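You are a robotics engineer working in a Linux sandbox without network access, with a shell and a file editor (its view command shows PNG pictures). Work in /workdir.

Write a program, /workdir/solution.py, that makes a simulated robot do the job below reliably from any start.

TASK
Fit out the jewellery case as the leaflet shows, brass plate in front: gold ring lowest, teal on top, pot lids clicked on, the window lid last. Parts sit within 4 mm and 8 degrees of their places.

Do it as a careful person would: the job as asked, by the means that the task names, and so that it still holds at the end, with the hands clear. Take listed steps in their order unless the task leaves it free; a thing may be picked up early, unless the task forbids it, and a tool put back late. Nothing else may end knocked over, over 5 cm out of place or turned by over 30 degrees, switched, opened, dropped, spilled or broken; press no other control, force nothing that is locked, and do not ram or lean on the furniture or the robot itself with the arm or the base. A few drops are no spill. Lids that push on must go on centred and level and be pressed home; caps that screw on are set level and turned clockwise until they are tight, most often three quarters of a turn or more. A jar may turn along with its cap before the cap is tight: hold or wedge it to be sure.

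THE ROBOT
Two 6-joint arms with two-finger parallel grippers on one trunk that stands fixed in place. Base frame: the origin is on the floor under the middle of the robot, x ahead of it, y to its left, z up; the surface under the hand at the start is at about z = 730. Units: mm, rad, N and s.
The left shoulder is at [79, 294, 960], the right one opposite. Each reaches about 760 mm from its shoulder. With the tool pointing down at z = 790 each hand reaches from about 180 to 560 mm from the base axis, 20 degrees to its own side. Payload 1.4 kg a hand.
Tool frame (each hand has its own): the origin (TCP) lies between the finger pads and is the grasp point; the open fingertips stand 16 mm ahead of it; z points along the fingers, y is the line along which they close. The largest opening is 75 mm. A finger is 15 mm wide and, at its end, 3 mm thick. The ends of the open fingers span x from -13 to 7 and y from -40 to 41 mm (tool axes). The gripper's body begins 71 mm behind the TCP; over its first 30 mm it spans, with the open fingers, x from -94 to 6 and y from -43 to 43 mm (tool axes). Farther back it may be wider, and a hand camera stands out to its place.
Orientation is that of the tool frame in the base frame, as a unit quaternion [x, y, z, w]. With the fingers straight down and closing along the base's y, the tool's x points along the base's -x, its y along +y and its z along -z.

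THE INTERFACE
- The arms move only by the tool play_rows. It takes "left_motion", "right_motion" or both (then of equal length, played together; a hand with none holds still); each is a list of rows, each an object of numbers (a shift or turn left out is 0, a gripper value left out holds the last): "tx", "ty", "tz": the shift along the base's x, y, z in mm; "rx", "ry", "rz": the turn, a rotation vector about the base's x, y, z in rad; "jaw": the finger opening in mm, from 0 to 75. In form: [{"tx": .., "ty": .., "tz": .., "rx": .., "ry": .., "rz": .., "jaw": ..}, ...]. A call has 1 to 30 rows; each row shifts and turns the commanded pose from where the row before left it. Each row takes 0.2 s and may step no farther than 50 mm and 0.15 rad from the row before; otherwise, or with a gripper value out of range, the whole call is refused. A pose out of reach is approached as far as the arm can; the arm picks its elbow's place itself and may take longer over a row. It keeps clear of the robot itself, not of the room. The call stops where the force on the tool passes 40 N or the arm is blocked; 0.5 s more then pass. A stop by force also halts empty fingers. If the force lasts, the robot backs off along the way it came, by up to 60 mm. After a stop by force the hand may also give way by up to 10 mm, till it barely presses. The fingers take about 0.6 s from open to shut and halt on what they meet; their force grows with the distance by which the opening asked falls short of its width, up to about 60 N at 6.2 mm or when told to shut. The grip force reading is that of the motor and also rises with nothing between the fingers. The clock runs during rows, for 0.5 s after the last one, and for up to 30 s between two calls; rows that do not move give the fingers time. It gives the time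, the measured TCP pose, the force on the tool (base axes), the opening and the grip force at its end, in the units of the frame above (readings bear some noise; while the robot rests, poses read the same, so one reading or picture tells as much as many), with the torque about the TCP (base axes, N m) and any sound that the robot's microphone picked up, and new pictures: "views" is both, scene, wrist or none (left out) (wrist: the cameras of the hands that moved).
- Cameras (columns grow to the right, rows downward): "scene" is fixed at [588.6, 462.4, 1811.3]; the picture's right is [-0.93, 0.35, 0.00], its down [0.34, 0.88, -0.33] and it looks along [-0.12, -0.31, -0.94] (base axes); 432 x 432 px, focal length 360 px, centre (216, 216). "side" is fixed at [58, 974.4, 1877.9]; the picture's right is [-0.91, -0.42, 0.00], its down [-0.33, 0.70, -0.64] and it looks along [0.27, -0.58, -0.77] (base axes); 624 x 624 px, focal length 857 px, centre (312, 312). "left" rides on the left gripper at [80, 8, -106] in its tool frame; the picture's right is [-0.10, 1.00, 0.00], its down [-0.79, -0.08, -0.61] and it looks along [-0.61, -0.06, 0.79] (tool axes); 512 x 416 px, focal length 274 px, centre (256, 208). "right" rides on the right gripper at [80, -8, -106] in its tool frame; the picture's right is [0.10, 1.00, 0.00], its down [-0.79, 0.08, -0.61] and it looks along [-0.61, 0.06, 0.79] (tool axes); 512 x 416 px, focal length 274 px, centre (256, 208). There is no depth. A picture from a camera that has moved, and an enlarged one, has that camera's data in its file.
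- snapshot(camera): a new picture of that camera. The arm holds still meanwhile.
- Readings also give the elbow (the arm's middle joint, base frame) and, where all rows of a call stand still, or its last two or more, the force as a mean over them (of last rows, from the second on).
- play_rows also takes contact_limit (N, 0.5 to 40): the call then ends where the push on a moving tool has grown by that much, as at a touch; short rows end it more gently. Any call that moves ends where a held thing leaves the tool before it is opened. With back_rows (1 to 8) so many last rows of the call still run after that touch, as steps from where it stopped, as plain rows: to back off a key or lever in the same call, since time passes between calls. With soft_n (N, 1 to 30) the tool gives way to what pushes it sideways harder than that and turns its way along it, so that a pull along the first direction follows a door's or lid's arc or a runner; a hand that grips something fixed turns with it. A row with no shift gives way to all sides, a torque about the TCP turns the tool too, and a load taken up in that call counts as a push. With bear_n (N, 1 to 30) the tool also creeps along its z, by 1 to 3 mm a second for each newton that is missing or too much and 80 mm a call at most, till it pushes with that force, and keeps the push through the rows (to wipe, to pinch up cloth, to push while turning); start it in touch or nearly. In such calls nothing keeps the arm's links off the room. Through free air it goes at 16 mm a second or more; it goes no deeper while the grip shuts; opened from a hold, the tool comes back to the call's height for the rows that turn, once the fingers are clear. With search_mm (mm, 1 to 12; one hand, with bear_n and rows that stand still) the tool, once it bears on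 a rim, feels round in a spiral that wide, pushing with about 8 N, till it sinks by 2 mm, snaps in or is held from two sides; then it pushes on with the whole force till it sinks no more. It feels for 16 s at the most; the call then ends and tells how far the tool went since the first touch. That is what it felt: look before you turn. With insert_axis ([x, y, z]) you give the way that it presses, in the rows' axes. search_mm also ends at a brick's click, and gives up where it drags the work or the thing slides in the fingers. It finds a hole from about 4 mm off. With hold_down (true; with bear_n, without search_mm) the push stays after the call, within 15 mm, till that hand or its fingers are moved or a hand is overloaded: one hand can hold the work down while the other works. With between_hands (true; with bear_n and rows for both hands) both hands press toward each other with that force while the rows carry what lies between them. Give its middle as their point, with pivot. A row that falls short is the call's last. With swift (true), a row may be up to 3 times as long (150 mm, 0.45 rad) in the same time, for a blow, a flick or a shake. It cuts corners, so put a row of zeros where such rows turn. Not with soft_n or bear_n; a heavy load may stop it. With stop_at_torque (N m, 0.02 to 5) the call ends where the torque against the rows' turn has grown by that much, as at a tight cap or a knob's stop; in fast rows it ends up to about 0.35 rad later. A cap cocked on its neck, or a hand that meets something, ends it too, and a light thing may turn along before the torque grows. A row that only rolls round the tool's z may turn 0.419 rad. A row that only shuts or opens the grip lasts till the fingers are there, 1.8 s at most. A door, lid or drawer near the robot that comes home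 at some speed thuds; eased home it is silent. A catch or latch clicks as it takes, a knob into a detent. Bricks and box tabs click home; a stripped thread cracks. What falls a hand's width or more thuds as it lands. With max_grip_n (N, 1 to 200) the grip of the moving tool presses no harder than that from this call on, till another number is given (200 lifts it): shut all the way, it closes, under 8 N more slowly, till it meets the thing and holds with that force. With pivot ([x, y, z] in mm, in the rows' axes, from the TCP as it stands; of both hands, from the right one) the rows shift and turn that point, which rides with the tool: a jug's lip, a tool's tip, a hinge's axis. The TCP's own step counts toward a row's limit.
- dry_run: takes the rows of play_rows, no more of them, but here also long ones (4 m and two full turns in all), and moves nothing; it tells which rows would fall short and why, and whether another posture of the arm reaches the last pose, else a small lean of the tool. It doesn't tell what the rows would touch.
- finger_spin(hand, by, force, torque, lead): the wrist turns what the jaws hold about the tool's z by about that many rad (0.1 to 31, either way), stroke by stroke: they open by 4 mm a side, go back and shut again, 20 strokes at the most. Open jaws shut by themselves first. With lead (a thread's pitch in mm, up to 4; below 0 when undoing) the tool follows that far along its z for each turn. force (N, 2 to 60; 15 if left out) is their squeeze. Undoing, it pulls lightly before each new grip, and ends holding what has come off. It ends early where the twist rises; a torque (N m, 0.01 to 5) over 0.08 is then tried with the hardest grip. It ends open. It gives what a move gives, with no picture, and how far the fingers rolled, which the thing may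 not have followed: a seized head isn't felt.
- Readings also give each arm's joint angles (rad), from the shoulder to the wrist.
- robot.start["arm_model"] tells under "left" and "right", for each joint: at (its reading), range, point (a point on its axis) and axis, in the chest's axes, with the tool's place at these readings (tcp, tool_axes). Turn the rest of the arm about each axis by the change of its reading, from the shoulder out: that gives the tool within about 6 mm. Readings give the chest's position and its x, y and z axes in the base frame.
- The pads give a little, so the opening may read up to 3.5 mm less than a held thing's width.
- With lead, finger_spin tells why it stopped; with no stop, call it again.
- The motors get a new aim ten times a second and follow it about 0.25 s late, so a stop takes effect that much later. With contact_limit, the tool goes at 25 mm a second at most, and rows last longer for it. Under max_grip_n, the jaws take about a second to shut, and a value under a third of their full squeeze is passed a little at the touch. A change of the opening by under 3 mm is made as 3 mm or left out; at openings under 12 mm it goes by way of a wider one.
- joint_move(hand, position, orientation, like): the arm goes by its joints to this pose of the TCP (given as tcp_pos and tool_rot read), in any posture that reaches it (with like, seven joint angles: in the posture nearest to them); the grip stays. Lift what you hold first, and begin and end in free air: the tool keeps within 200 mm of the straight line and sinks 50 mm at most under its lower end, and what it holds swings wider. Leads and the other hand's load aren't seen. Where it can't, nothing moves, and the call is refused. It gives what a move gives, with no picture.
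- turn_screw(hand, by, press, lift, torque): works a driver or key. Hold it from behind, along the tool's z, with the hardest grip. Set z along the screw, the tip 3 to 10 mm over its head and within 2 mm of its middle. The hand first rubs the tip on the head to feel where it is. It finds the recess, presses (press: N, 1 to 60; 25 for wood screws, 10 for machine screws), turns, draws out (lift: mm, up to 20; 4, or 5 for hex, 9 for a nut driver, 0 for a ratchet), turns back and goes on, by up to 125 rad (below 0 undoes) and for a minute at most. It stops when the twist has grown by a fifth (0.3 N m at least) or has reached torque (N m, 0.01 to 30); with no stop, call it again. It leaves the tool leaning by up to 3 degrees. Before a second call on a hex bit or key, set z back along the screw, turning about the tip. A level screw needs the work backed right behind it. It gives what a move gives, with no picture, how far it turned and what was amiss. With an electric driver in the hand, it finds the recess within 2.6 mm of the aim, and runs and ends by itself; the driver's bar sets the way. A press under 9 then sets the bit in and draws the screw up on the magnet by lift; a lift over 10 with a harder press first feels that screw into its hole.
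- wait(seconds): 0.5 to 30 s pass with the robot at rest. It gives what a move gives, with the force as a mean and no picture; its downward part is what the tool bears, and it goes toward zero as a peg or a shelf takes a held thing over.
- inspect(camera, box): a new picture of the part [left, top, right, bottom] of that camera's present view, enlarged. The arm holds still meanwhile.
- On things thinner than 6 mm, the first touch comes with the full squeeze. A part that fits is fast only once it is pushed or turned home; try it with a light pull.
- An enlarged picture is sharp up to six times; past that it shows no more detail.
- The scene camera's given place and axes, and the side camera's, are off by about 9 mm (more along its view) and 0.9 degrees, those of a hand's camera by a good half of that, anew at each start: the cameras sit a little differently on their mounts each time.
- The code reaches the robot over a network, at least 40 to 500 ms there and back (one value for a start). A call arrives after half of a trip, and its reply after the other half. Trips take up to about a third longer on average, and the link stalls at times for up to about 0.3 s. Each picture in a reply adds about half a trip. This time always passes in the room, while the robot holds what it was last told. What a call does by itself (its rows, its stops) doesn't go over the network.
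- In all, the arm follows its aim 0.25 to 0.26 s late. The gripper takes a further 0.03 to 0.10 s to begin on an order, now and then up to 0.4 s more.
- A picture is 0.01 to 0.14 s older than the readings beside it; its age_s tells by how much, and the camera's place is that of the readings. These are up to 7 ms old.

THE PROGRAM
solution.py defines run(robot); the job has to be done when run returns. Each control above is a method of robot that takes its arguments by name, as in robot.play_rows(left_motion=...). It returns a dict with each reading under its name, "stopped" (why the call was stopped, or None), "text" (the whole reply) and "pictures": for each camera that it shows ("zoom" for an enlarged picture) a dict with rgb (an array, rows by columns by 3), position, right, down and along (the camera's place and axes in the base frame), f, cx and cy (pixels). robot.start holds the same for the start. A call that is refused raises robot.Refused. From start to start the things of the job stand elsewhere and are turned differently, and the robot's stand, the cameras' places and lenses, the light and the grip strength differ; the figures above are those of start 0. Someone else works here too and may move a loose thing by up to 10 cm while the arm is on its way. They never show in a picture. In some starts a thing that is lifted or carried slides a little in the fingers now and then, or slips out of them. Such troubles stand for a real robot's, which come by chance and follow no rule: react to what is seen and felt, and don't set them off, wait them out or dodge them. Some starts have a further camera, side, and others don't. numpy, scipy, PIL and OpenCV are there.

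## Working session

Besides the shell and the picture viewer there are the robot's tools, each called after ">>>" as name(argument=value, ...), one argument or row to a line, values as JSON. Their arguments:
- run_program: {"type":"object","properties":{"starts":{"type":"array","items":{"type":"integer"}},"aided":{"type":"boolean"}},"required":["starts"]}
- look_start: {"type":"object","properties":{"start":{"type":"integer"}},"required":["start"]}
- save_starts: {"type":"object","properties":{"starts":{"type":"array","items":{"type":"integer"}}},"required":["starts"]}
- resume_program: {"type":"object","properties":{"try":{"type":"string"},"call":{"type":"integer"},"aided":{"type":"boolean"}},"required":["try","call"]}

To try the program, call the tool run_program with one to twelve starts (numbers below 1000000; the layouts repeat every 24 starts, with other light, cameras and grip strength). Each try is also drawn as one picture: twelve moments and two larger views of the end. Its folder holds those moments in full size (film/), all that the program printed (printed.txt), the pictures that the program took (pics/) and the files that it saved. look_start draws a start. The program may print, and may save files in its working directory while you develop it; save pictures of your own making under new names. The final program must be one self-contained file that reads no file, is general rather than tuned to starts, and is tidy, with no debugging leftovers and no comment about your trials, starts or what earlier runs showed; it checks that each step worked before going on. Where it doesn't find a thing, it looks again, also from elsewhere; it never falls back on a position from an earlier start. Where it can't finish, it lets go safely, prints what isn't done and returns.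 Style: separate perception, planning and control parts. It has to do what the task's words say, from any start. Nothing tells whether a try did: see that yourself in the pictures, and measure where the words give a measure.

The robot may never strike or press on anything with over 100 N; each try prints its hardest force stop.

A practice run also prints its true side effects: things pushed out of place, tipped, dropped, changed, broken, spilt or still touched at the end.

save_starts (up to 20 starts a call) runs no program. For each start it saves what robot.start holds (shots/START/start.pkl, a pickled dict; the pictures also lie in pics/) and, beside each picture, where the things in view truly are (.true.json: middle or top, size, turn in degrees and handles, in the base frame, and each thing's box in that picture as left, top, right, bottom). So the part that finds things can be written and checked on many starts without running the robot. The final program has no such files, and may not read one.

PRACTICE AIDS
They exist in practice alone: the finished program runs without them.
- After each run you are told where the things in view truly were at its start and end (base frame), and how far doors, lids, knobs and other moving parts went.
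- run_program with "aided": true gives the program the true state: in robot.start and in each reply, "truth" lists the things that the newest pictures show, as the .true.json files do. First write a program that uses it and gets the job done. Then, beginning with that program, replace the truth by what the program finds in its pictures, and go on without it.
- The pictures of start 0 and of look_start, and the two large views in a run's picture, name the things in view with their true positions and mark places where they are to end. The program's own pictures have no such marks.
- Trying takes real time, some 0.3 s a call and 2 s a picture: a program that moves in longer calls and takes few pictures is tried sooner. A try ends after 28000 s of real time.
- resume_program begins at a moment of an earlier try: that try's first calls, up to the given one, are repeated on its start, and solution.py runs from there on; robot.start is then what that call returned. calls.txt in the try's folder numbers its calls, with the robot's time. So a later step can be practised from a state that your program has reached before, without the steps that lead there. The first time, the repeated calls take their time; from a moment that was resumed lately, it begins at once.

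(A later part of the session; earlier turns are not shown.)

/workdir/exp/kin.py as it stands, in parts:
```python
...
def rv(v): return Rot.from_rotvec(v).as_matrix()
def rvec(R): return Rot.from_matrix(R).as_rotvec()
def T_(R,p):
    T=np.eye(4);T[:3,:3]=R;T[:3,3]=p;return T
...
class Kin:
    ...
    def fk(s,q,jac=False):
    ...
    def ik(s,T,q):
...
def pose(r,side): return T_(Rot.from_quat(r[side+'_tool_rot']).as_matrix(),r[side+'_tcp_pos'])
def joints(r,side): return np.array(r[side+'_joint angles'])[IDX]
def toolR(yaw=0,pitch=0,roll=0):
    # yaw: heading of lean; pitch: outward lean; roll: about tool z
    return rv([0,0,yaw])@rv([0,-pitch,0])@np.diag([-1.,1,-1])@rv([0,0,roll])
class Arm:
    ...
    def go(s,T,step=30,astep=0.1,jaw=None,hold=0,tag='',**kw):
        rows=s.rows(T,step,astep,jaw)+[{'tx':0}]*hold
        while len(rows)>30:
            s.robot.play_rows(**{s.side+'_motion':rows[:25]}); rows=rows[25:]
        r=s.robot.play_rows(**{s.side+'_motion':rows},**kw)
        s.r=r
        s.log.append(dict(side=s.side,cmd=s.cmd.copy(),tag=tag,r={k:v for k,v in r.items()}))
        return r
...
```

>>> run_program(
  starts=[0],
)

```text
start 0: the program ran to its end; ended at 82 s after 64 calls; force stops 0; side effects: none; picture: runs/007_start0/film.png
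truly, at the start (base frame, mm): walnut jewellery case middle [539.0, 170.0, 764.0], turned -89.0 degrees; long divider middle [425.0, 448.0, 758.0], turned -89.0 degrees; short divider middle [385.0, 447.0, 758.0], turned -89.0 degrees; short divider middle [345.0, 447.0, 758.0], turned -89.0 degrees; pink ring roll middle [424.0, -281.0, 754.0], turned 137.0 degrees; pink ring roll middle [612.0, -25.0, 754.0], turned 148.0 degrees; pink ring roll middle [592.0, -152.0, 754.0], turned -84.0 degrees; blue watch pillow middle [335.0, -99.0, 754.0], turned -171.0 degrees; black ring post middle [336.0, 305.0, 758.0], turned -35.0 degrees; gold band ring middle [388.0, 141.0, 740.0], turned 149.0 degrees; silver band ring middle [381.0, 67.0, 740.0], turned -89.0 degrees; teal band ring middle [392.0, 197.0, 740.0], turned 89.0 degrees; white earring pot middle [499.0, -106.0, 752.0], turned -89.0 degrees; red earring pot middle [513.0, -181.0, 752.0], turned 179.0 degrees; green earring pot middle [498.0, -21.0, 752.0], turned -89.0 degrees; window lid middle [560.0, 450.0, 755.0], turned -89.0 degrees
truly, at the end (base frame, mm): walnut jewellery case middle [539.0, 170.0, 764.0], turned -89.0 degrees; long divider middle [425.0, 448.0, 758.0], turned -89.0 degrees; short divider middle [385.0, 447.0, 758.0], turned -89.0 degrees; short divider middle [345.0, 447.0, 758.0], turned -89.0 degrees; pink ring roll middle [424.0, -281.0, 754.0], turned 137.0 degrees; pink ring roll middle [612.0, -25.0, 754.0], turned 148.0 degrees; pink ring roll middle [592.0, -152.0, 754.0], turned -84.0 degrees; blue watch pillow middle [335.0, -99.0, 754.0], turned -171.0 degrees; black ring post middle [336.0, 305.0, 758.0], turned -35.0 degrees; gold band ring middle [388.0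, 141.0, 740.0], turned 149.0 degrees; silver band ring middle [381.0, 67.0, 740.0], turned -89.0 degrees; teal band ring middle [392.0, 197.0, 740.0], turned 89.0 degrees; white earring pot middle [499.0, -106.0, 752.0], turned -89.0 degrees; red earring pot middle [513.0, -181.0, 752.0], turned 179.0 degrees; green earring pot middle [498.0, -21.0, 752.0], turned -89.0 degrees; window lid middle [560.0, 450.0, 755.0], turned -89.0 degrees
2  20.4   0.5 -10.8] qr-qm [-0.3  0.5 -0.1 -0.1  1.8  0.6] F [7.1, -0.2, -0.2] [0.02, 0.1, -0.08] None
ax2 -1 t 63.1 err [-3.   1.8 -3.5] [ 0.2  1.7 -0.5] dq mrad [ -2.4  20.8 -12.9  22.4   0.5 -10.4] qr-qm [-0.7  0.8 -0.5  2.   1.8  0.2] F [6.6, -0.7, 0.9] [-0.06, 0.1, -0.05] None
[40, 0, 0] t 64.5 err [ 4.4 -1.6  4.9] [-0.2 -2.6 -0.2] dq mrad [  3.3 -33.6  30.3 -42.8   1.2  -0.8] qr-qm [-0.4  1.4 -1.2  1.6  1.   0.5] F [-8.6, 1.4, -2.0] [-0.02, -0.08, 0.01] None
   hold t 66.2 err [ 0.5 -1.1  5.3] [-0.1 -1.6 -0.2] dq mrad [  3.1 -31.5  27.6 -24.2   1.2  -0.9] qr-qm [-0.3  1.3 -1.6  0.9  1.1  0.6] F [-9.7, 1.2, -1.6] [-0.03, -0.12, 0.0] None
[-40, 0, 0] t 67.6 err [-6.6  2.4 -6.5] [ 0.6  3.3 -0.5] dq mrad [ -1.8  37.7 -21.5  42.6   3.1  -9.7] qr-qm [-1.3 -1.1  1.1 -1.2 -0.9 -0.6] F [7.7, -0.4, 0.9] [0.01, 0.06, -0.07] None
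   hold t 69.3 err [-2.3  1.6 -6.3] [ 0.5  2.1 -0.5] dq mrad [ -0.9  32.7 -19.4  23.3   3.7  -8.8] qr-qm [-2.3  0.9  0.9  1.1 -1.4  0.6] F [7.7, -1.2, 0.7] [0.01, 0.1, -0.05] None
[0, 40, 0] t 70.6 err [-4.2 -1.6 -8.4] [0.2 2.5 1. ] dq mrad [  3.3  35.5 -13.1  21.7   2.4  21.3] qr-qm [ 0.   0.5 -1.4  0.4  0.9  0.9] F [8.5, 0.8, 0.2] [-0.05, 0.08, 0.1] None
   hold t 72.4 err [-4.3 -0.9 -8.5] [0.3 2.5 0.6] dq mrad [  3.3  35.3 -12.3  21.2   4.5  13.4] qr-qm [-0.   0.8 -0.2  0.9 -1.3 -0.2] F [8.6, 0.0, 0.1] [-0.02, 0.13, 0.07] None
[0, -40, 0] t 73.8 err [-6.3  2.2 -8.7] [ 0.5  2.4 -1.1] dq mrad [ -0.   25.7   3.2  13.8   3.2 -19.9] qr-qm [-1.1  0.9  0.4 -0.3 -1.  -0.3] F [6.5, -1.4, 0.1] [0.03, 0.12, -0.06] None
   hold t 75.5 err [-6.6  1.6 -8.9] [ 0.5  2.4 -0.7] dq mrad [  0.6  24.9   5.2  12.5   3.  -11.3] qr-qm [ 0.3 -0.3 -1.7  1.  -0.8  0.1] F [5.0, -0.8, 0.0] [-0.01, 0.13, -0.08] None
[0, 0, 40] t 76.9 err [  1.3   0.5 -15.9] [ 0.2  0.5 -0.6] dq mrad [  0.7  22.3  30.4 -44.2   3.   -9.3] qr-qm [ 0.2 -0.2 -1.  -0.5 -0.8 -0.9] F [0.1, 0.0, -2.2] [-0.05, -0.12, -0.02] None
   hold t 78.6 err [ -2.8   1.1 -14.6] [ 0.3  1.5 -0.6] dq mrad [  0.4  22.8  27.8 -24.1   2.9  -9.5] qr-qm [ 0.5 -0.8  1.5 -0.7 -0.6 -0.7] F [-0.9, -0.1, -2.8] [-0.06, -0.12, -0.04] None
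[0, 0, -40] t 80.0 err [-4.3  1.2  6.2] [ 0.2  1.1 -0.6] dq mrad [  0.1  -3.  -16.8  40.1   1.6  -9.9] qr-qm [ 0.8 -2.4  3.4 -1.7  0.6 -0.3] F [3.9, 0.4, 2.3] [-0.02, 0.14, -0.07] None
   hold t 81.7 err [-1.3  0.7  5.3] [ 0.2  0.3 -0.6] dq mrad [  1.1  -3.9 -14.4  24.7   3.3  -8.9] qr-qm [-0.2 -1.5  0.9 -0.3 -1.  -1.3] F [3.0, -0.4, 2.0] [0.01, 0.11, -0.03] None
78.40424966812134
```

```bash
cd /workdir; cut -c1-190 runs/007_start0/printed.txt | sed 's/qr-qm \[[^]]*\]//' | head -100
```

```text
zero t 1.0 err [0.1 0.2 0. ] [-0.  -0.1  0. ] dq mrad [-0.4 -1.7  1.8 -2.   0.6 -0.4]  F [0.0, -0.2, 0.6] [0.01, 0.0, -0.03] None
time: 1.0
left_tcp_pos: [343.4, 197.3, 964.0]
left_tool_rot: [0.005, 1.0, -0.004, 0.009]
left_force: [0.0, -0.2, 0.6]
left_mean force: [0.26, -0.05, 0.09]
left_ft_torque: [0.01, 0.0, -0.03]
left_finger_gap: 74.9
left_gripper_force: 0.0
left_joint angles: [0.304, 0.257, 0.0, 1.595, 1.271, 1.569, 0.293]
left_elbow: [143.1, 273.7, 1215.1]
right_tcp_pos: [316.1, -109.4, 964.8]
right_tool_rot: [-0.009, 1.0, 0.0, 0.008]
right_force: [0.7, 0.5, 0.4]
right_mean force: [-0.11, 0.32, 0.01]
right_ft_torque: [-0.01, 0.03, -0.01]
right_finger_gap: 74.9
right_gripper_force: 0.0
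right_joint angles: [0.572, 0.309, 0.0, 1.525, 1.293, 1.58, 0.555]
right_elbow: [143.9, -246.0, 1210.9]
left joints allow a turn about the tool's z of: [2.443, -1.745]
chest position: [0.0, -0.1, 959.9]
chest axes: [[1.0, 0.0, 0.0], [0.0, 1.0, 0.0], [0.0, 0.0, 1.0]]
go t 3.1 err [-12.   -0.2   2.8] [0.2 1.3 0.2] dq mrad [  4.3 -26.9  35.1  14.2   1.1   8.3]  F [-7.3, 0.4, -1.3] [0.0, 0.1, 0.08] None
time: 3.1
left_tcp_pos: [408.0, 249.8, 882.8]
left_tool_rot: [-0.002, 1.0, 0.002, -0.011]
left_force: [-7.3, 0.4, -1.3]
left_ft_torque: [0.0, 0.1, 0.08]
left_finger_gap: 74.9
left_gripper_force: 0.2
left_joint angles: [0.127, 0.545, 0.0, 1.522, 1.098, 1.573, 0.131]
left_elbow: [215.0, 280.1, 1186.0]
right_tcp_pos: [316.1, -109.4, 964.8]
right_tool_rot: [-0.008, 1.0, 0.0, 0.008]
right_force: [-0.2, 0.3, -0.1]
right_ft_torque: [0.0, 0.02, 0.0]
right_finger_gap: 74.9
right_gripper_force: 0.0
right_joint angles: [0.572, 0.309, 0.0, 1.525, 1.293, 1.58, 0.555]
right_elbow: [143.9, -246.0, 1210.9]
left joints allow a turn about the tool's z of: [2.269, -1.92]
chest position: [0.0, -0.1, 959.9]
chest axes: [[1.0, 0.0, 0.0], [0.0, 1.0, 0.0], [0.0, 0.0, 1.0]]
zero t 4.3 err [-10.7  -0.4   3.6] [0.2 1.1 0.2] dq mrad [  4.5 -24.6  27.8  17.2   1.4   8.5]  F [-7.7, 1.4, -0.4] [0.02, 0.08, 0.02] None
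zero t 7.4 err [-10.2  -0.4   3.7] [0.2 1.  0.2] dq mrad [  4.4 -24.7  27.1  16.    1.6   8.4]  F [-6.3, 0.9, -0.6] [0.02, 0.1, 0.03] None
ax0 1 t 8.5 err [-9.6 -0.7  4.8] [0.2 0.6 0.2] dq mrad [  5.3 -31.1  31.2  10.3   2.7   9.4]  F [-7.7, 0.4, -0.7] [0.01, 0.07, 0.04] None
ax0 1 t 9.7 err [-7.8 -1.1  4.8] [0.1 0.3 0.2] dq mrad [  5.1 -28.2  26.1   8.3   1.2   9.1]  F [-8.1, 0.4, -1.5] [-0.02, 0.05, 0.06] None
ax0 1 t 10.9 err [-5.9 -1.5  4.5] [0.1 0.  0.2] dq mrad [  5.8 -26.2  23.4   3.1   2.    9.8]  F [-9.2, 0.9, -1.6] [-0.07, -0.02, 0.06] None
ax0 1 t 12.0 err [-5.  -1.8  5.2] [ 0.  -0.2  0.2] dq mrad [  5.6 -27.4  21.9   1.6   0.5   9.6]  F [-9.2, -0.1, -0.5] [-0.01, -0.03, 0.04] None
ax0 1 t 13.2 err [-4.5 -1.8  4.4] [ 0.  -0.5  0.2] dq mrad [  5.6 -28.8  26.8  -5.9   1.    9.6]  F [-7.9, 1.6, -0.8] [-0.01, -0.02, 0.02] None
ax0 1 t 14.4 err [-2.  -2.4  4.5] [ 0.  -0.9  0.2] dq mrad [  6.7 -26.7  21.9 -11.1   2.   10.7]  F [-8.4, -0.2, -1.6] [-0.05, -0.05, 0.05] None
ax0 1 t 15.6 err [-0.7 -2.5  4. ] [-0.1 -1.1  0.2] dq mrad [  5.9 -25.3  21.3 -16.1   0.5   9.9]  F [-9.5, 0.9, -1.1] [-0.03, -0.08, 0.08] None
ax0 1 t 16.8 err [-0.1 -3.   4.3] [-0.1 -1.4  0.2] dq mrad [  7.1 -27.   22.3 -19.4   1.1  11.1]  F [-8.6, -0.4, -1.2] [-0.02, -0.11, 0.05] None
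ax0 -1 t 17.9 err [ 2.1 -3.   4.4] [-0.1 -1.4  0.2] dq mrad [  6.5 -18.2   7.6 -13.5   1.1  10.4]  F [-5.7, 0.7, -0.5] [-0.03, -0.07, 0.09] None
ax0 -1 t 19.1 err [ 4.3 -3.   4.5] [-0.1 -1.5  0.2] dq mrad [  5.9 -11.5  -4.  -10.5   1.3   9.9]  F [-2.5, -0.2, -0.2] [-0.02, -0.04, 0.05] None
ax0 -1 t 20.3 err [ 6.6 -2.9  4.5] [-0.1 -1.5  0.2] dq mrad [  5.   -2.4 -18.7  -4.9   1.3   9. ]  F [2.5, -1.8, 1.9] [-0.02, -0.05, 0.05] None
ax0 -1 t 21.4 err [ 4.  -2.3  1.1] [ 0.  -0.6  0.2] dq mrad [  4.4   5.9 -15.8  -0.1   1.3   8.4]  F [4.2, -1.0, 0.9] [0.0, -0.01, 0.02] None
ax0 -1 t 22.8 err [ 2.4 -2.  -1.4] [0.1 0.  0.2] dq mrad [  4.5  11.8 -13.3   1.7   2.    8.5]  F [5.6, -1.0, 1.2] [0.0, -0.02, 0.05] None
ax0 -1 t 23.9 err [ 0.8 -1.5 -3.6] [0.2 0.7 0.2] dq mrad [  3.9  19.4 -14.3   7.2   2.4   8. ]  F [5.7, -1.3, 0.0] [-0.01, 0.08, 0.03] None
ax0 -1 t 25.1 err [-0.4 -1.3 -5.6] [0.3 1.3 0.1] dq mrad [  4.3  26.7 -15.7  11.5   3.1   6.4]  F [7.1, -0.6, 0.0] [0.01, 0.07, 0.0] None
ax0 -1 t 26.2 err [-2.4 -0.7 -8. ] [0.5 1.9 0.2] dq mrad [  3.5  33.1 -13.4  15.    3.6   7.5]  F [7.6, -0.7, -0.1] [0.02, 0.09, 0.01] None
ax1 1 t 27.3 err [-2.5 -2.3 -7.9] [0.5 1.9 0.2] dq mrad [  7.4  33.3 -14.2  15.6   3.6  11.5]  F [8.6, -0.8, -1.1] [-0.02, 0.07, 0.06] None
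ax1 1 t 28.5 err [-2.6 -2.7 -8.2] [0.5 2.1 0.2] dq mrad [  8.4  35.3 -15.7  17.1   3.5  12.4]  F [8.1, -1.1, -1.0] [-0.02, 0.08, 0.05] None
ax1 1 t 29.6 err [-3.2 -2.9 -8.7] [0.5 2.2 0.2] dq mrad [  9.   35.5 -13.5  16.6   3.4  13. ]  F [10.0, -2.6, -0.7] [0.05, 0.09, 0.06] None
ax1 1 t 30.8 err [-3.2 -2.8 -8.5] [0.5 2.2 0.2] dq mrad [  8.8  35.2 -13.8  17.2   3.6  12.8]  F [7.9, -1.9, 0.4] [0.02, 0.09, 0.05] None
ax1 1 t 31.9 err [-3.2 -3.7 -8.4] [0.5 2.2 0.2] dq mrad [ 11.   35.4 -14.5  17.7   3.7  15.1]  F [7.7, -1.6, -0.6] [0.01, 0.07, 0.06] None
ax1 1 t 33.1 err [-3.2 -3.9 -8.4] [0.5 2.2 0.2] dq mrad [ 11.5  35.4 -14.4  17.7   3.9  15.6]  F [6.9, -1.4, 0.1] [0.02, 0.05, 0.01] None
ax1 1 t 34.2 err [-2.9 -3.2 -8.6] [0.5 2.2 0.2] dq mrad [  9.8  36.4 -15.2  17.4   4.1  13.9]  F [7.5, -1.2, -0.9] [-0.03, 0.08, 0.08] None
ax1 1 t 35.4 err [-2.7 -4.  -8.5] [0.3 2.2 0.2] dq mrad [ 11.   37.1 -16.7  18.    2.3  15. ]  F [7.2, -0.8, 0.0] [-0.02, 0.05, 0.07] None
ax1 -1 t 36.5 err [-2.7 -2.2 -8.5] [0.3 2.2 0.2] dq mrad [  6.5  36.5 -15.8  17.7   2.3  10.6]  F [7.3, -1.1, -0.1] [0.03, 0.1, 0.03] None
ax1 -1 t 37.7 err [-2.9 -0.7 -8.5] [0.3 2.2 0.1] dq mrad [  3.1  35.2 -13.8  16.9   2.3   5.2]  F [8.9, -0.9, 0.0] [-0.01, 0.1, 0.06] None
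ax1 -1 t 38.9 err [-3.5  0.5 -8.5] [0.3 2.3 0. ] dq mrad [  0.4  34.5 -12.1  18.    2.    0.5]  F [8.1, -0.7, 0.5] [0.0, 0.1, -0.01] None
ax1 -1 t 40.0 err [-3.6  2.1 -8.9] [0.3 2.3 0. ] dq mrad [-3.5 33.9 -9.6 16.1  2.  -3.4]  F [8.5, -0.2, -0.3] [0.0, 0.09, 0.0] None
ax1 -1 t 41.2 err [-4.1  3.1 -8.4] [ 0.3  2.3 -0.1] dq mrad [-5.6 31.  -7.1 16.4  1.9 -7.5]  F [5.6, 0.4, -0.5] [0.0, 0.08, -0.03] None
ax1 -1 t 42.3 err [-4.1  3.3 -8.4] [ 0.3  2.3 -0.3] dq mrad [ -5.6  31.   -7.   16.4   1.8 -11.6]  F [5.3, -0.4, -1.9] [-0.01, 0.06, -0.07] None
ax1 -1 t 43.5 err [-4.5  3.2 -8.2] [ 0.3  2.3 -0.5] dq mrad [ -5.1  29.3  -5.1  16.2   1.6 -13. ]  F [5.9, -0.4, -1.1] [-0.01, 0.06, -0.02] None
ax1 -1 t 44.6 err [-4.7  3.  -8.3] [ 0.3  2.3 -0.5] dq mrad [ -4.5  28.7  -3.7  15.5   1.4 -12.5]  F [4.9, -0.9, -0.9] [0.0, 0.04, -0.05] None
ax2 1 t 45.7 err [ -4.9   3.  -10. ] [ 0.5  2.4 -0.3] dq mrad [-4.  31.6 -1.  12.1  3.1 -9.9]  F [4.9, 0.1, -1.5] [0.01, 0.03, -0.02] None
ax2 1 t 46.9 err [ -5.1   2.8 -11.9] [ 0.5  2.4 -0.3] dq mrad [-3.4 32.7  5.   4.9  3.1 -9.4]  F [3.8, 0.5, -2.1] [-0.01, 0.04, -0.04] None
ax2 1 t 48.0 err [ -5.3   2.7 -13.7] [ 0.5  2.4 -0.3] dq mrad [-3.1 33.6 10.9 -1.9  3.  -9.1]  F [2.6, 0.2, -1.4] [-0.05, 0.0, -0.04] None
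ax2 1 t 49.3 err [ -5.3   2.6 -15.4] [ 0.5  2.4 -0.3] dq mrad [-2.9 35.1 15.5 -8.   3.  -8.8]  F [1.8, 0.2, -3.3] [-0.02, 0.01, -0.04] None
ax2 1 t 50.4 err [ -5.3   2.5 -17.1] [ 0.5  2.4 -0.3] dq mrad [ -2.7  36.6  20.1 -14.    3.   -8.6]  F [0.6, 0.6, -2.7] [-0.02, -0.09, -0.03] None
ax2 1 t 51.5 err [ -4.9   2.5 -18.6] [ 0.5  2.3 -0.3] dq mrad [ -2.7  37.3  24.6 -21.2   3.3  -8.6]  F [0.3, 0.4, -4.1] [-0.03, -0.14, -0.07] None
ax2 1 t 52.7 err [ -3.2   2.3 -18.7] [ 0.3  1.9 -0.3] dq mrad [ -3.2  37.5  23.3 -26.3   2.   -9.2]  F [-0.5, 1.0, -4.1] [-0.04, -0.1, -0.04] None
ax2 1 t 53.9 err [ -4.    2.5 -18.8] [ 0.3  2.1 -0.3] dq mrad [ -3.6  35.9  26.6 -26.1   1.8  -9.5]  F [-0.6, 0.6, -3.6] [-0.02, -0.1, -0.06] None
ax2 -1 t 55.0 err [ -3.    2.1 -15.1] [ 0.3  1.9 -0.3] dq mrad [ -2.8  34.8  13.  -13.3   2.   -8.8]  F [0.4, 0.5, -2.9] [0.01, -0.08, -0.04] None
ax2 -1 t 56.1 err [ -2.7   2.1 -13. ] [ 0.3  1.8 -0.3] dq mrad [-2.8 32.3  8.  -7.8  2.2 -8.7]  F [3.9, 0.7, -2.6] [-0.03, -0.04, -0.04] None
ax2 -1 t 57.3 err [ -2.5   2.2 -11. ] [ 0.3  1.7 -0.5] dq mrad [ -2.8  29.4   4.   -2.9   2.5 -10.7]  F [3.5, -0.5, -1.9] [0.0, 0.0, -0.05] None
ax2 -1 t 58.4 err [-2.2  2.  -9.1] [ 0.3  1.7 -0.5] dq mrad [ -2.4  29.   -3.2   4.6   2.5 -10.3]  F [5.6, 0.0, -0.8] [-0.02, 0.01, -0.05] None
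ax2 -1 t 59.7 err [-1.9  2.3 -7.2] [ 0.3  1.6 -0.3] dq mrad [-3.3 26.4 -7.1  9.2  2.7 -9.3]  F [5.0, -0.2, -0.1] [0.0, 0.07, -0.02] None
ax2 -1 t 60.8 err [-1.8  2.  -5.2] [ 0.2  1.6 -0.5] dq mrad [ -3.2  24.9 -12.9  16.3   0.7 -11.2]  F [5.8, -0.8, -0.2] [-0.02, 0.05, -0.06] None
ax2 -1 t 62.0 err [-2.6  1.9 -4.3] [ 0.2  1.7 -0.5] dq mrad [ -2.8  23.  -13.2  20.4   0.5 -10.8]  F [7.1, -0.2, -0.2] [0.02, 0.1, -0.08] None
ax2 -1 t 63.1 err [-3.   1.8 -3.5] [ 0.2  1.7 -0.5] dq mrad [ -2.4  20.8 -12.9  22.4   0.5 -10.4]  F [6.6, -0.7, 0.9] [-0.06, 0.1, -0.05] None
[40, 0, 0] t 64.5 err [ 4.4 -1.6  4.9] [-0.2 -2.6 -0.2] dq mrad [  3.3 -33.6  30.3 -42.8   1.2  -0.8]  F [-8.6, 1.4, -2.0] [-0.02, -0.08, 0.01] None
   hold t 66.2 err [ 0.5 -1.1  5.3] [-0.1 -1.6 -0.2] dq mrad [  3.1 -31.5  27.6 -24.2   1.2  -0.9]  F [-9.7, 1.2, -1.6] [-0.03, -0.12, 0.0] None
[-40, 0, 0] t 67.6 err [-6.6  2.4 -6.5] [ 0.6  3.3 -0.5] dq mrad [ -1.8  37.7 -21.5  42.6   3.1  -9.7]  F [7.7, -0.4, 0.9] [0.01, 0.06, -0.07] None
   hold t 69.3 err [-2.3  1.6 -6.3] [ 0.5  2.1 -0.5] dq mrad [ -0.9  32.7 -19.4  23.3   3.7  -8.8]  F [7.7, -1.2, 0.7] [0.01, 0.1, -0.05] None
[0, 40, 0] t 70.6 err [-4.2 -1.6 -8.4] [0.2 2.5 1. ] dq mrad [  3.3  35.5 -13.1  21.7   2.4  21.3]  F [8.5, 0.8, 0.2] [-0.05, 0.08, 0.1] None
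   hold t 72.4 err [-4.3 -0.9 -8.5] [0.3 2.5 0.6] dq mrad [  3.3  35.3 -12.3  21.2   4.5  13.4]  F [8.6, 0.0, 0.1] [-0.02, 0.13, 0.07] None
```

```bash
cd /workdir; cat >> exp/kin.py <<'E'
def estq(kin,r,side):
    qr=joints(r,side); q=qr.copy(); M=pose(r,side); el=np.array(r[side+'_elbow'])
    for _ in range(2):
        F,J,P=kin.fk(q,True)
        Je=np.zeros((3,6)); Je[:,0]=np.cross(kin.a[0],P[2]-P[0]); a1=J[3:,1]; Je[:,1]=np.cross(a1,P[2]-P[1])
        A=np.vstack([J[:3]/0.1,J[3:]/0.0008,Je/0.12,np.eye(6)/0.0007])
        b=np.r_[(M[:3,3]-F[:3,3])/0.1,rvec(M[:3,:3]@F[:3,:3].T)/0.0008,(el-P[2])/0.12,(qr-q)/0.0007]
        q=q+np.linalg.lstsq(A,b,rcond=None)[0]
    return q
def jrows(a,qs,jaw=None):
    rows=[]
    for q in qs:
        T=a.kin.fk(q)
        d=T[:3,3]-a.cmd[:3,3];w=rvec(T[:3,:3]@a.cmd[:3,:3].T)
        row=dict(zip(['tx','ty','tz','rx','ry','rz'],[float(x) for x in np.r_[d,w]]))
        if jaw is not None: row['jaw']=jaw
        rows.append(row); a.cmd=T
    return rows
def jplay(a,qs,tag='',jaw=None,**kw):
    r=a.robot.play_rows(**{a.side+'_motion':jrows(a,qs,jaw)},**kw); a.r=r
    a.log.append(dict(side=a.side,cmd=a.cmd.copy(),qs=np.array(qs),tag=tag,r=dict(r)))
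    return r
E
cat > exp/e2.py <<'E'
def run(robot):
    log=[]; t0=time.time()
    a=Arm(robot,'left',log)
    np.set_printoptions(precision=1,suppress=True,linewidth=200)
    a.go(T_(toolR(-0.2,0.25),[500,200,870]),hold=3)
    qc,_=a.kin.ik(a.cmd,joints(a.r,'left'))
    q00=estq(a.kin,a.r,'left')
    def show(tag):
        q=estq(a.kin,a.r,'left')
        print(tag,'t',a.r['time'],'q',(q-q00)*1e3,'lag',(qc-q)*1e3,'F',a.r['left_force'],a.r['stopped'])
    show('go')
    f=np.array([9,30,22,24,10,12])*1e-3
    for sg in (1,-1,1):
        s=np.array([1,1,-1,1,1,1])*sg
        qc=estq(a.kin,a.r,'left')+s*f*0.5
        jplay(a,[qc]*2);show('pre')
        for k in range(14):
            qc=qc+s*np.array([1,2,2,2,2,2])*1e-3*(1 if k<12 else 5)
            jplay(a,[qc]*2);show(f'sg{sg} {k}')
        jplay(a,[qc]*10);show('hold')
    print(time.time()-t0)
    pickle.dump((robot.start,log),open('log.pkl','wb'))
E
cat exp/kin.py exp/e2.py > solution.py
```

```text
(no output)
```

>>> run_program(
  starts=[0,1,2],
)

```text
start 0: the program ran to its end; ended at 73 s after 49 calls; force stops 0; side effects: none; picture: runs/008_start0/film.png
truly, at the start (base frame, mm): walnut jewellery case middle [539.0, 170.0, 764.0], turned -89.0 degrees; long divider middle [425.0, 448.0, 758.0], turned -89.0 degrees; short divider middle [385.0, 447.0, 758.0], turned -89.0 degrees; short divider middle [345.0, 447.0, 758.0], turned -89.0 degrees; pink ring roll middle [424.0, -281.0, 754.0], turned 137.0 degrees; pink ring roll middle [612.0, -25.0, 754.0], turned 148.0 degrees; pink ring roll middle [592.0, -152.0, 754.0], turned -84.0 degrees; blue watch pillow middle [335.0, -99.0, 754.0], turned -171.0 degrees; black ring post middle [336.0, 305.0, 758.0], turned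 -35.0 degrees; gold band ring middle [388.0, 141.0, 740.0], turned 149.0 degrees; silver band ring middle [381.0, 67.0, 740.0], turned -89.0 degrees; teal band ring middle [392.0, 197.0, 740.0], turned 89.0 degrees; white earring pot middle [499.0, -106.0, 752.0], turned -89.0 degrees; red earring pot middle [513.0, -181.0, 752.0], turned 179.0 degrees; green earring pot middle [498.0, -21.0, 752.0], turned -89.0 degrees; window lid middle [560.0, 450.0, 755.0], turned -89.0 degrees
truly, at the end (base frame, mm): walnut jewellery case middle [539.0, 170.0, 764.0], turned -89.0 degrees; long divider middle [425.0, 448.0, 758.0], turned -89.0 degrees; short divider middle [385.0, 447.0, 758.0], turned -89.0 degrees; short divider middle [345.0, 447.0, 758.0], turned -89.0 degrees; pink ring roll middle [424.0, -281.0, 754.0], turned 137.0 degrees; pink ring roll middle [612.0, -25.0, 754.0], turned 148.0 degrees; pink ring roll middle [592.0, -152.0, 754.0], turned -84.0 degrees; blue watch pillow middle [335.0, -99.0, 754.0], turned -171.0 degrees; black ring post middle [336.0, 305.0, 758.0], turned -35.0 degrees; gold band ring middle [388.0, 141.0, 740.0], turned 149.0 degrees; silver band ring middle [381.0, 67.0, 740.0], turned -89.0 degrees; teal band ring middle [392.0, 197.0, 740.0], turned 89.0 degrees; white earring pot middle [499.0, -106.0, 752.0], turned -89.0 degrees; red earring pot middle [513.0, -181.0, 752.0], turned 179.0 degrees; green earring pot middle [498.0, -21.0, 752.0], turned -89.0 degrees; window lid middle [560.0, 450.0, 755.0], turned -89.0 degrees
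-14. ] F [8.1, -2.0, 0.6] None
sg-1 10 t 42.3 q [ 13.   31.3 -30.   31.7  28.2  30.9] lag [ -8.1 -32.8  21.5 -27.2 -20.6 -15.9] F [7.7, -1.4, 0.4] None
sg-1 11 t 43.6 q [  9.9  30.  -23.7  27.4  19.   28.4] lag [ -6.1 -33.4  17.2 -24.9 -13.3 -15.4] F [9.4, -3.5, -0.1] None
sg-1 12 t 45.0 q [ 3.5 24.4 -6.  12.6  9.5 15.5] lag [ -4.6 -37.9   9.5 -20.1 -13.9 -12.5] F [8.5, -2.9, 0.9] None
sg-1 13 t 46.5 q [ 0.5 11.9  3.1  1.   2.1  2.6] lag [ -6.6 -35.4  10.4 -18.5 -16.5  -9.6] F [8.8, -2.2, -0.2] None
hold t 49.5 q [-1.1 11.3  3.6  1.2 -0.1  1.6] lag [ -5.  -34.8   9.8 -18.7 -14.3  -8.6] F [8.9, -1.5, 0.1] None
pre t 51.0 q [ 2.3 14.7  3.1  2.2  2.7  3.5] lag [  1.1  11.6 -10.5  11.    2.2   4.1] F [-3.7, 1.1, 0.3] None
sg1 0 t 52.3 q [ 2.1 14.9  2.8  1.8  2.1  3.5] lag [  2.3  13.4 -12.2  13.4   4.8   6.2] F [-4.5, 1.2, -0.6] None
sg1 1 t 53.6 q [ 3.4 15.1  2.7  2.2  3.6  5.2] lag [  2.   15.2 -14.   15.    5.3   6.4] F [-7.1, 1.8, -0.7] None
sg1 2 t 55.0 q [ 2.9 15.3  2.   2.2  3.1  5. ] lag [  3.5  17.  -15.4  17.    7.8   8.6] F [-6.8, 0.7, -1.3] None
sg1 3 t 56.3 q [ 2.9 15.4  1.9  2.1  3.1  5. ] lag [  4.5  18.9 -17.2  19.1   9.8  10.7] F [-5.4, 1.1, -1.7] None
sg1 4 t 57.7 q [ 5.6 15.9 -2.1  5.7  5.8  7.1] lag [  2.8  20.4 -15.3  17.5   9.1  10.6] F [-8.7, 2.3, -1.9] None
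sg1 5 t 59.0 q [ 6.  16.  -2.7  5.9  6.1  7.2] lag [  3.4  22.3 -16.7  19.3  10.8  12.5] F [-9.0, 2.2, -1.7] None
sg1 6 t 60.3 q [ 6.2 16.3 -3.1  5.7  5.3  8.5] lag [  4.2  24.1 -18.3  21.5  13.6  13.2] F [-6.6, 2.2, -0.6] None
sg1 7 t 61.8 q [ 6.3 16.2 -3.4  5.6  5.2  8.5] lag [  5.1  26.1 -20.   23.5  15.7  15.1] F [-6.8, 2.5, -0.1] None
sg1 8 t 63.2 q [  6.4  20.7 -12.2  14.4   8.6  18.5] lag [  6.   23.6 -13.2  16.8  14.4   7.1] F [-7.2, 2.4, 0.1] None
sg1 9 t 64.5 q [  6.3  21.  -12.1  13.9   8.6  18.5] lag [  7.1  25.3 -15.3  19.2  16.3   9.1] F [-7.5, 2.0, -0.9] None
sg1 10 t 65.9 q [  6.5  21.  -12.2  13.8   8.5  18.6] lag [  8.   27.3 -17.1  21.4  18.4  11. ] F [-6.8, 2.2, -0.8] None
sg1 11 t 67.2 q [  6.4  22.1 -13.2  17.1   9.2  20.5] lag [  9.   28.2 -18.2  20.   19.7  11.1] F [-8.8, 2.5, -1.4] None
sg1 12 t 68.5 q [ 14.5  34.5 -18.8  26.5  21.   25.6] lag [  5.9  25.8 -22.6  20.6  17.9  16. ] F [-9.2, 3.4, -1.3] None
sg1 13 t 69.9 q [ 18.7  40.3 -25.   32.9  32.3  38.3] lag [  6.7  30.  -26.4  24.3  16.6  13.4] F [-9.1, 3.4, -1.7] None
hold t 72.9 q [ 18.9  40.9 -26.6  33.5  32.2  38.4] lag [  6.5  29.5 -24.8  23.7  16.7  13.3] F [-8.2, 2.4, -2.0] None
53.27281427383423

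start 1: the program ran to its end; ended at 65 s after 49 calls; force stops 0; side effects: none; picture: runs/008_start1/film.png
truly, at the start (base frame, mm): walnut jewellery case middle [544.0, 30.0, 764.0], turned -90.0 degrees; long divider middle [435.0, 310.0, 758.0], turned -90.0 degrees; short divider middle [395.0, 310.0, 758.0], turned -90.0 degrees; short divider middle [355.0, 310.0, 758.0], turned -90.0 degrees; pink ring roll middle [609.0, -271.0, 754.0], turned 162.0 degrees; pink ring roll middle [609.0, -130.0, 754.0], turned -107.0 degrees; pink ring roll middle [693.0, -338.0, 751.0], turned 89.0 degrees; blue watch pillow middle [535.0, -424.0, 754.0], turned -108.0 degrees; black ring post middle [332.0, 129.0, 758.0], turned -153.0 degrees; gold band ring middle [372.0, 10.0, 740.0], turned -92.0 degrees; silver band ring middle [374.0, -87.0, 740.0], turned 35.0 degrees; teal band ring middle [388.0, 59.0, 740.0], turned 100.0 degrees; white earring pot middle [500.0, -245.0, 752.0], turned -90.0 degrees; red earring pot middle [500.0, -330.0, 752.0], turned -90.0 degrees; green earring pot middle [500.0, -160.0, 752.0], turned -90.0 degrees; window lid middle [570.0, 310.0, 755.0], turned -90.0 degrees
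truly, at the end (base frame, mm): walnut jewellery case middle [544.0, 30.0, 764.0], turned -90.0 degrees; long divider middle [435.0, 310.0, 758.0], turned -90.0 degrees; short divider middle [395.0, 310.0, 758.0], turned -90.0 degrees; short divider middle [355.0, 310.0, 758.0], turned -90.0 degrees; pink ring roll middle [609.0, -271.0, 754.0], turned 162.0 degrees; pink ring roll middle [609.0, -130.0, 754.0], turned -107.0 degrees; pink ring roll middle [693.0, -338.0, 751.0], turned 89.0 degrees; blue watch pillow middle [535.0, -424.0, 754.0], turned -108.0 degrees; black ring post middle [332.0, 129.0, 758.0], turned -153.0 degrees; gold band ring middle [372.0, 10.0, 740.0], turned -92.0 degrees; silver band ring middle [374.0, -87.0, 740.0], turned 35.0 degrees; teal band ring middle [388.0, 59.0, 740.0], turned 100.0 degrees; white earring pot middle [500.0, -245.0, 752.0], turned -90.0 degrees; red earring pot middle [500.0, -330.0, 752.0], turned -90.0 degrees; green earring pot middle [500.0, -160.0, 752.0], turned -90.0 degrees; window lid middle [570.0, 310.0, 755.0], turned -90.0 degrees
3.4, 0.8] None
sg-1 10 t 37.6 q [ 12.5  35.8 -28.6  30.   23.4  26.5] lag [ -7.1 -32.8  15.9 -17.6 -17.7 -18.8] F [5.4, -2.0, -0.4] None
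sg-1 11 t 38.9 q [ 11.3  35.7 -28.6  29.8  17.7  19.1] lag [ -6.9 -34.7  18.  -19.4 -14.  -13.4] F [5.0, -2.9, 0.5] None
sg-1 12 t 40.1 q [  6.2  34.  -23.2  24.3   8.7   9.6] lag [ -6.8 -43.   22.5 -23.9 -15.  -13.9] F [6.0, -2.7, 0.1] None
sg-1 13 t 41.2 q [ 2.6 15.  -4.7  3.3  3.3  1.3] lag [ -8.2 -34.   14.  -12.9 -19.6 -15.6] F [8.5, -2.9, 0.4] None
hold t 44.0 q [ 2.3 14.  -2.9  1.   3.5  0. ] lag [ -7.9 -33.   12.2 -10.6 -19.8 -14.3] F [7.2, -2.4, -0.9] None
pre t 45.2 q [ 5.4 16.6 -1.8  1.7  4.7  1.6] lag [  1.3  12.4 -12.1  11.2   3.7   4.4] F [-7.3, 2.8, -0.2] None
sg1 0 t 46.3 q [ 5.6 16.7 -2.6  2.6  4.7  1.7] lag [  2.2  14.3 -13.3  12.4   5.8   6.3] F [-6.3, 1.7, -1.2] None
sg1 1 t 47.5 q [ 6.8 16.3 -5.1  5.2  5.6  3.3] lag [  2.   16.7 -12.8  11.8   6.9   6.7] F [-8.7, 2.3, -1.4] None
sg1 2 t 48.6 q [ 7.1 16.6 -5.8  5.9  5.4  3.4] lag [  2.7  18.4 -14.1  13.1   9.    8.6] F [-7.8, 2.1, -0.1] None
sg1 3 t 49.8 q [ 7.3 17.4 -6.4  5.3  5.4  2.7] lag [  3.5  19.6 -15.5  15.6  11.1  11.4] F [-7.3, 2.0, 0.2] None
sg1 4 t 51.0 q [ 7.3 18.  -7.8  6.1  5.4  2.6] lag [  4.5  21.  -16.1  16.9  13.1  13.4] F [-7.4, 1.5, -0.9] None
sg1 5 t 52.2 q [  8.7  18.7 -13.2  14.2   7.1   6.5] lag [  4.1  22.3 -12.7  10.7  13.4  11.5] F [-8.5, 1.4, -1.8] None
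sg1 6 t 53.4 q [  8.4  18.9 -13.8  15.1   6.8   6.5] lag [  5.3  24.1 -14.1  11.9  15.7  13.5] F [-8.3, 2.1, -1.1] None
sg1 7 t 54.5 q [  8.4  18.9 -13.9  15.    6.8   6.5] lag [  6.4  26.1 -16.   14.   17.6  15.5] F [-7.1, 2.9, -1.0] None
sg1 8 t 55.7 q [  9.2  19.2 -15.   15.4   8.4  13.3] lag [  6.6  27.8 -16.9  15.6  18.   10.7] F [-6.8, 2.6, -0.6] None
sg1 9 t 57.0 q [  9.4  19.3 -15.   15.4   8.4  13.4] lag [  7.4  29.7 -18.9  17.6  20.1  12.6] F [-5.9, 2.4, -0.4] None
sg1 10 t 58.1 q [ 10.   28.3 -22.   23.3  11.5  13.7] lag [  7.7  22.7 -13.9  11.7  19.   14.3] F [-7.8, 2.1, -0.5] None
sg1 11 t 59.3 q [ 10.2  28.6 -22.8  23.8  11.4  13.8] lag [  8.6  24.4 -15.1  13.2  21.1  16.2] F [-8.3, 3.8, -0.4] None
sg1 12 t 60.5 q [ 13.3  43.3 -39.   35.1  17.   23.8] lag [10.5 19.7 -8.9 11.9 25.5 16.2] F [-7.8, 3.7, -0.5] None
sg1 13 t 61.7 q [ 19.3  47.6 -44.5  43.6  30.1  34.1] lag [  9.5  25.4 -13.4  13.4  22.3  15.9] F [-8.3, 3.2, 0.1] None
hold t 64.5 q [ 20.   49.1 -45.8  43.5  31.7  35.6] lag [  8.8  23.9 -12.1  13.4  20.8  14.4] F [-8.0, 2.8, 0.2] None
45.1623592376709

start 2: the program ran to its end; ended at 67 s after 49 calls; force stops 0; side effects: none; picture: runs/008_start2/film.png
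truly, at the start (base frame, mm): walnut jewellery case middle [545.0, 220.0, 764.0], turned -90.0 degrees; long divider middle [435.0, 500.0, 758.0], turned -90.0 degrees; short divider middle [395.0, 500.0, 758.0], turned -90.0 degrees; short divider middle [355.0, 500.0, 758.0], turned -90.0 degrees; pink ring roll middle [333.0, -4.0, 754.0], turned -99.0 degrees; pink ring roll middle [568.0, -24.0, 754.0], turned 34.0 degrees; pink ring roll middle [316.0, -108.0, 753.0], turned 49.0 degrees; blue watch pillow middle [656.0, -55.0, 754.0], turned 56.0 degrees; black ring post middle [337.0, 347.0, 758.0], turned 86.0 degrees; gold band ring middle [386.0, 180.0, 740.0], turned -90.0 degrees; silver band ring middle [386.0, 120.0, 740.0], turned -90.0 degrees; teal band ring middle [386.0, 240.0, 740.0], turned -90.0 degrees; white earring pot middle [501.0, -55.0, 752.0], turned -90.0 degrees; red earring pot middle [501.0, -140.0, 752.0], turned -90.0 degrees; green earring pot middle [482.0, 27.0, 752.0], turned 84.0 degrees; window lid middle [570.0, 500.0, 755.0], turned -90.0 degrees
truly, at the end (base frame, mm): walnut jewellery case middle [545.0, 220.0, 764.0], turned -90.0 degrees; long divider middle [435.0, 500.0, 758.0], turned -90.0 degrees; short divider middle [395.0, 500.0, 758.0], turned -90.0 degrees; short divider middle [355.0, 500.0, 758.0], turned -90.0 degrees; pink ring roll middle [333.0, -4.0, 754.0], turned -99.0 degrees; pink ring roll middle [568.0, -24.0, 754.0], turned 34.0 degrees; pink ring roll middle [316.0, -108.0, 753.0], turned 49.0 degrees; blue watch pillow middle [656.0, -55.0, 754.0], turned 56.0 degrees; black ring post middle [337.0, 347.0, 758.0], turned 86.0 degrees; gold band ring middle [386.0, 180.0, 740.0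], turned -90.0 degrees; silver band ring middle [386.0, 120.0, 740.0], turned -90.0 degrees; teal band ring middle [386.0, 240.0, 740.0], turned -90.0 degrees; white earring pot middle [501.0, -55.0, 752.0], turned -90.0 degrees; red earring pot middle [501.0, -140.0, 752.0], turned -90.0 degrees; green earring pot middle [482.0, 27.0, 752.0], turned 84.0 degrees; window lid middle [570.0, 500.0, 755.0], turned -90.0 degrees
, 0.8] None
sg-1 10 t 39.2 q [ 10.2  29.8 -27.8  31.3  18.5  22.2] lag [ -7.8 -30.6  20.6 -19.5 -14.2 -14.6] F [6.4, -3.0, 0.4] None
sg-1 11 t 40.5 q [ 10.   29.8 -27.8  31.4  18.6  22.1] lag [ -8.6 -32.6  22.6 -21.5 -16.2 -16.5] F [5.6, -1.5, 1.6] None
sg-1 12 t 41.8 q [  6.1  25.6 -16.1  19.9  12.7  11.9] lag [ -9.8 -38.3  20.9 -20.1 -20.4 -16.3] F [9.6, -4.1, 0.3] None
sg-1 13 t 43.0 q [-3.3 12.9 -4.6  9.9 -5.2  1. ] lag [ -5.4 -35.7  19.4 -20.1 -12.5 -15.4] F [9.3, -3.3, 0.5] None
hold t 45.9 q [-3.9 12.2 -3.3  8.8 -7.  -0.4] lag [ -4.7 -35.   18.1 -18.9 -10.6 -14.1] F [8.0, -3.7, -0.7] None
pre t 47.1 q [-0.3 13.9 -7.  12.9 -2.4  2. ] lag [ 0.9 13.3 -7.3  7.8  0.4  3.6] F [-3.2, 0.9, -0.7] None
sg1 0 t 48.4 q [-0.4 14.3 -7.9 13.3 -2.4  2. ] lag [ 1.9 14.9 -8.4  9.4  2.3  5.6] F [-4.7, 1.1, -1.1] None
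sg1 1 t 49.5 q [-0.4 14.3 -7.9 13.3 -2.4  2. ] lag [  2.9  16.9 -10.4  11.4   4.3   7.6] F [-3.6, 1.1, -0.2] None
sg1 2 t 50.8 q [ 1.3 14.4 -8.5 12.9 -2.1  1.9] lag [  2.3  18.7 -11.8  13.9   6.    9.7] F [-3.8, 0.6, -0.5] None
sg1 3 t 52.0 q [ 1.3 14.6 -8.4 12.8 -1.9  3. ] lag [  3.2  20.6 -13.9  16.    7.8  10.6] F [-4.2, 2.0, -0.4] None
sg1 4 t 53.2 q [  1.5  17.7 -12.1  21.3  -2.    3.2] lag [  4.1  19.5 -12.2   9.5  10.   12.4] F [-8.6, 2.0, -1.7] None
sg1 5 t 54.4 q [  1.6  17.7 -12.5  21.1  -2.1   3.2] lag [  5.   21.5 -13.8  11.7  12.   14.4] F [-8.8, 3.6, -1.2] None
sg1 6 t 55.6 q [  1.7  17.7 -12.5  21.1  -2.1   3.3] lag [  5.8  23.5 -15.8  13.7  14.1  16.3] F [-5.8, 2.0, -0.3] None
sg1 7 t 56.9 q [  2.3  18.4 -13.1  22.   -0.5   8. ] lag [  6.3  24.8 -17.2  14.8  14.5  13.6] F [-8.7, 3.5, -1.0] None
sg1 8 t 58.1 q [  2.4  18.8 -14.   22.3  -0.6   8.1] lag [  7.2  26.4 -18.3  16.4  16.5  15.5] F [-7.8, 2.7, -0.4] None
sg1 9 t 59.4 q [  2.5  18.9 -14.1  22.1  -0.6   8.2] lag [  8.1  28.3 -20.2  18.6  18.6  17.4] F [-7.5, 2.2, -1.0] None
sg1 10 t 60.6 q [  2.7  19.1 -14.2  21.8  -0.8   8.3] lag [  8.8  30.1 -22.1  21.   20.7  19.3] F [-7.5, 2.3, -0.5] None
sg1 11 t 62.0 q [  3.6  28.1 -19.4  32.6   4.1  15. ] lag [  9.   23.1 -18.9  12.2  17.8  14.6] F [-9.0, 3.3, -1.4] None
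sg1 12 t 63.2 q [  8.2  39.4 -35.6  47.5  17.   25.9] lag [  9.4  21.8 -12.7   7.3  15.   13.7] F [-8.3, 3.0, -1.0] None
sg1 13 t 64.5 q [ 13.9  45.5 -38.   49.3  28.   30.3] lag [  8.7  25.7 -20.3  15.4  13.9  19.3] F [-9.2, 3.7, -1.3] None
hold t 67.3 q [ 14.4  45.8 -39.5  49.7  28.6  30.5] lag [  8.1  25.4 -18.8  15.1  13.4  19.1] F [-8.3, 2.4, -1.0] None
46.12668442726135
```

```bash
cd /workdir; ls runs
```

```text
003_start2
004_start8
005_start21
006_start5
007_start0
008_start0
008_start1
008_start2
```

```bash
cd /workdir; cat > exp/e3.py <<'E'
def run(robot):
    log=[]; t0=time.time()
    tr={t['name']:t for t in robot.start['truth']} if isinstance(robot.start['truth'],list) else robot.start['truth']
    pickle.dump(robot.start['truth'],open('truth.pkl','wb'))
    c=np.array(tr['walnut jewellery case']['centre'])
    rng=np.random.default_rng(1)
    L=Arm(robot,'left',log);R=Arm(robot,'right',log)
    def ok(a,T):
        q,e=a.kin.ik(T,joints(a.r,a.side))
        return e<0.01 and (q>a.kin.rng[:,0]+0.08).all() and (q<a.kin.rng[:,1]-0.08).all() and q[2]<2.7
    R.go(T_(toolR(-0.3,0),[300,-350,980]))
    for a,n in ((L,26),(R,16)):
        k=0;tries=0
        base=np.array([60,300 if a is L else -300])
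        while k<n and tries<5000:
            tries+=1
            p=c+[rng.uniform(-130,30),rng.uniform(-130,130) if a is L else rng.uniform(-260,0),0]; p[2]=rng.uniform(850,960)
            h=np.arctan2(p[1]-base[1],p[0]-base[0])
            T=T_(toolR(h,rng.uniform(-0.15,0.45),rng.uniform(-1.6,1.6)*(rng.random()<0.6))@rv([rng.uniform(-.25,.25),0,0]),p)
            cam=T@[80,0,-106,1]; d=T[:3,:3]@[-0.61,0,0.79]; v=c-cam[:3]; v/=np.linalg.norm(v)
            vt=T[:3,:3].T@v
            if v@d<0.88 or vt[0]<-0.66 or not ok(a,T): continue
            a.go(T,hold=4,views='wrist',tag='cal');k+=1
        if a is L:
            L.go(T_(toolR(0.3,0),[300,450,1000]))
    R.go(T_(toolR(-0.3,0),[300,-350,980]))
    p=robot.start['pictures']
    def proj(c,P):
        d=np.array(P)-c['position']; z=d@c['along']
        return np.array([c['cx']+c['f']*(d@c['right'])/z, c['cy']+c['f']*(d@c['down'])/z])
    for cam in ('scene','side'):
        for i,(o,h) in enumerate([((0,0,0),160),((0,-220,-20),130),((-110,-220,-20),130),((-170,50,-20),130),((-150,280,0),130),((25,280,0),160),((0,0,0),500)]):
            P=c+o;u=proj(p[cam],P)
            h=h*p[cam]['f']/np.linalg.norm(P-p[cam]['position'])
            n=p[cam]['rgb'].shape[0]
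            b=[int(max(0,u[0]-h)),int(max(0,u[1]-h)),int(min(n,u[0]+h)),int(min(n,u[1]+h))]
            try:
                r=robot.inspect(camera=cam,box=b); log.append(dict(tag='zoom_'+cam,r=dict(r)))
            except robot.Refused as e: print(e)
    print(time.time()-t0)
    pickle.dump((robot.start,log),open('log.pkl','wb'))
E
cat exp/kin.py exp/e3.py > solution.py
```

```text
(no output)
```

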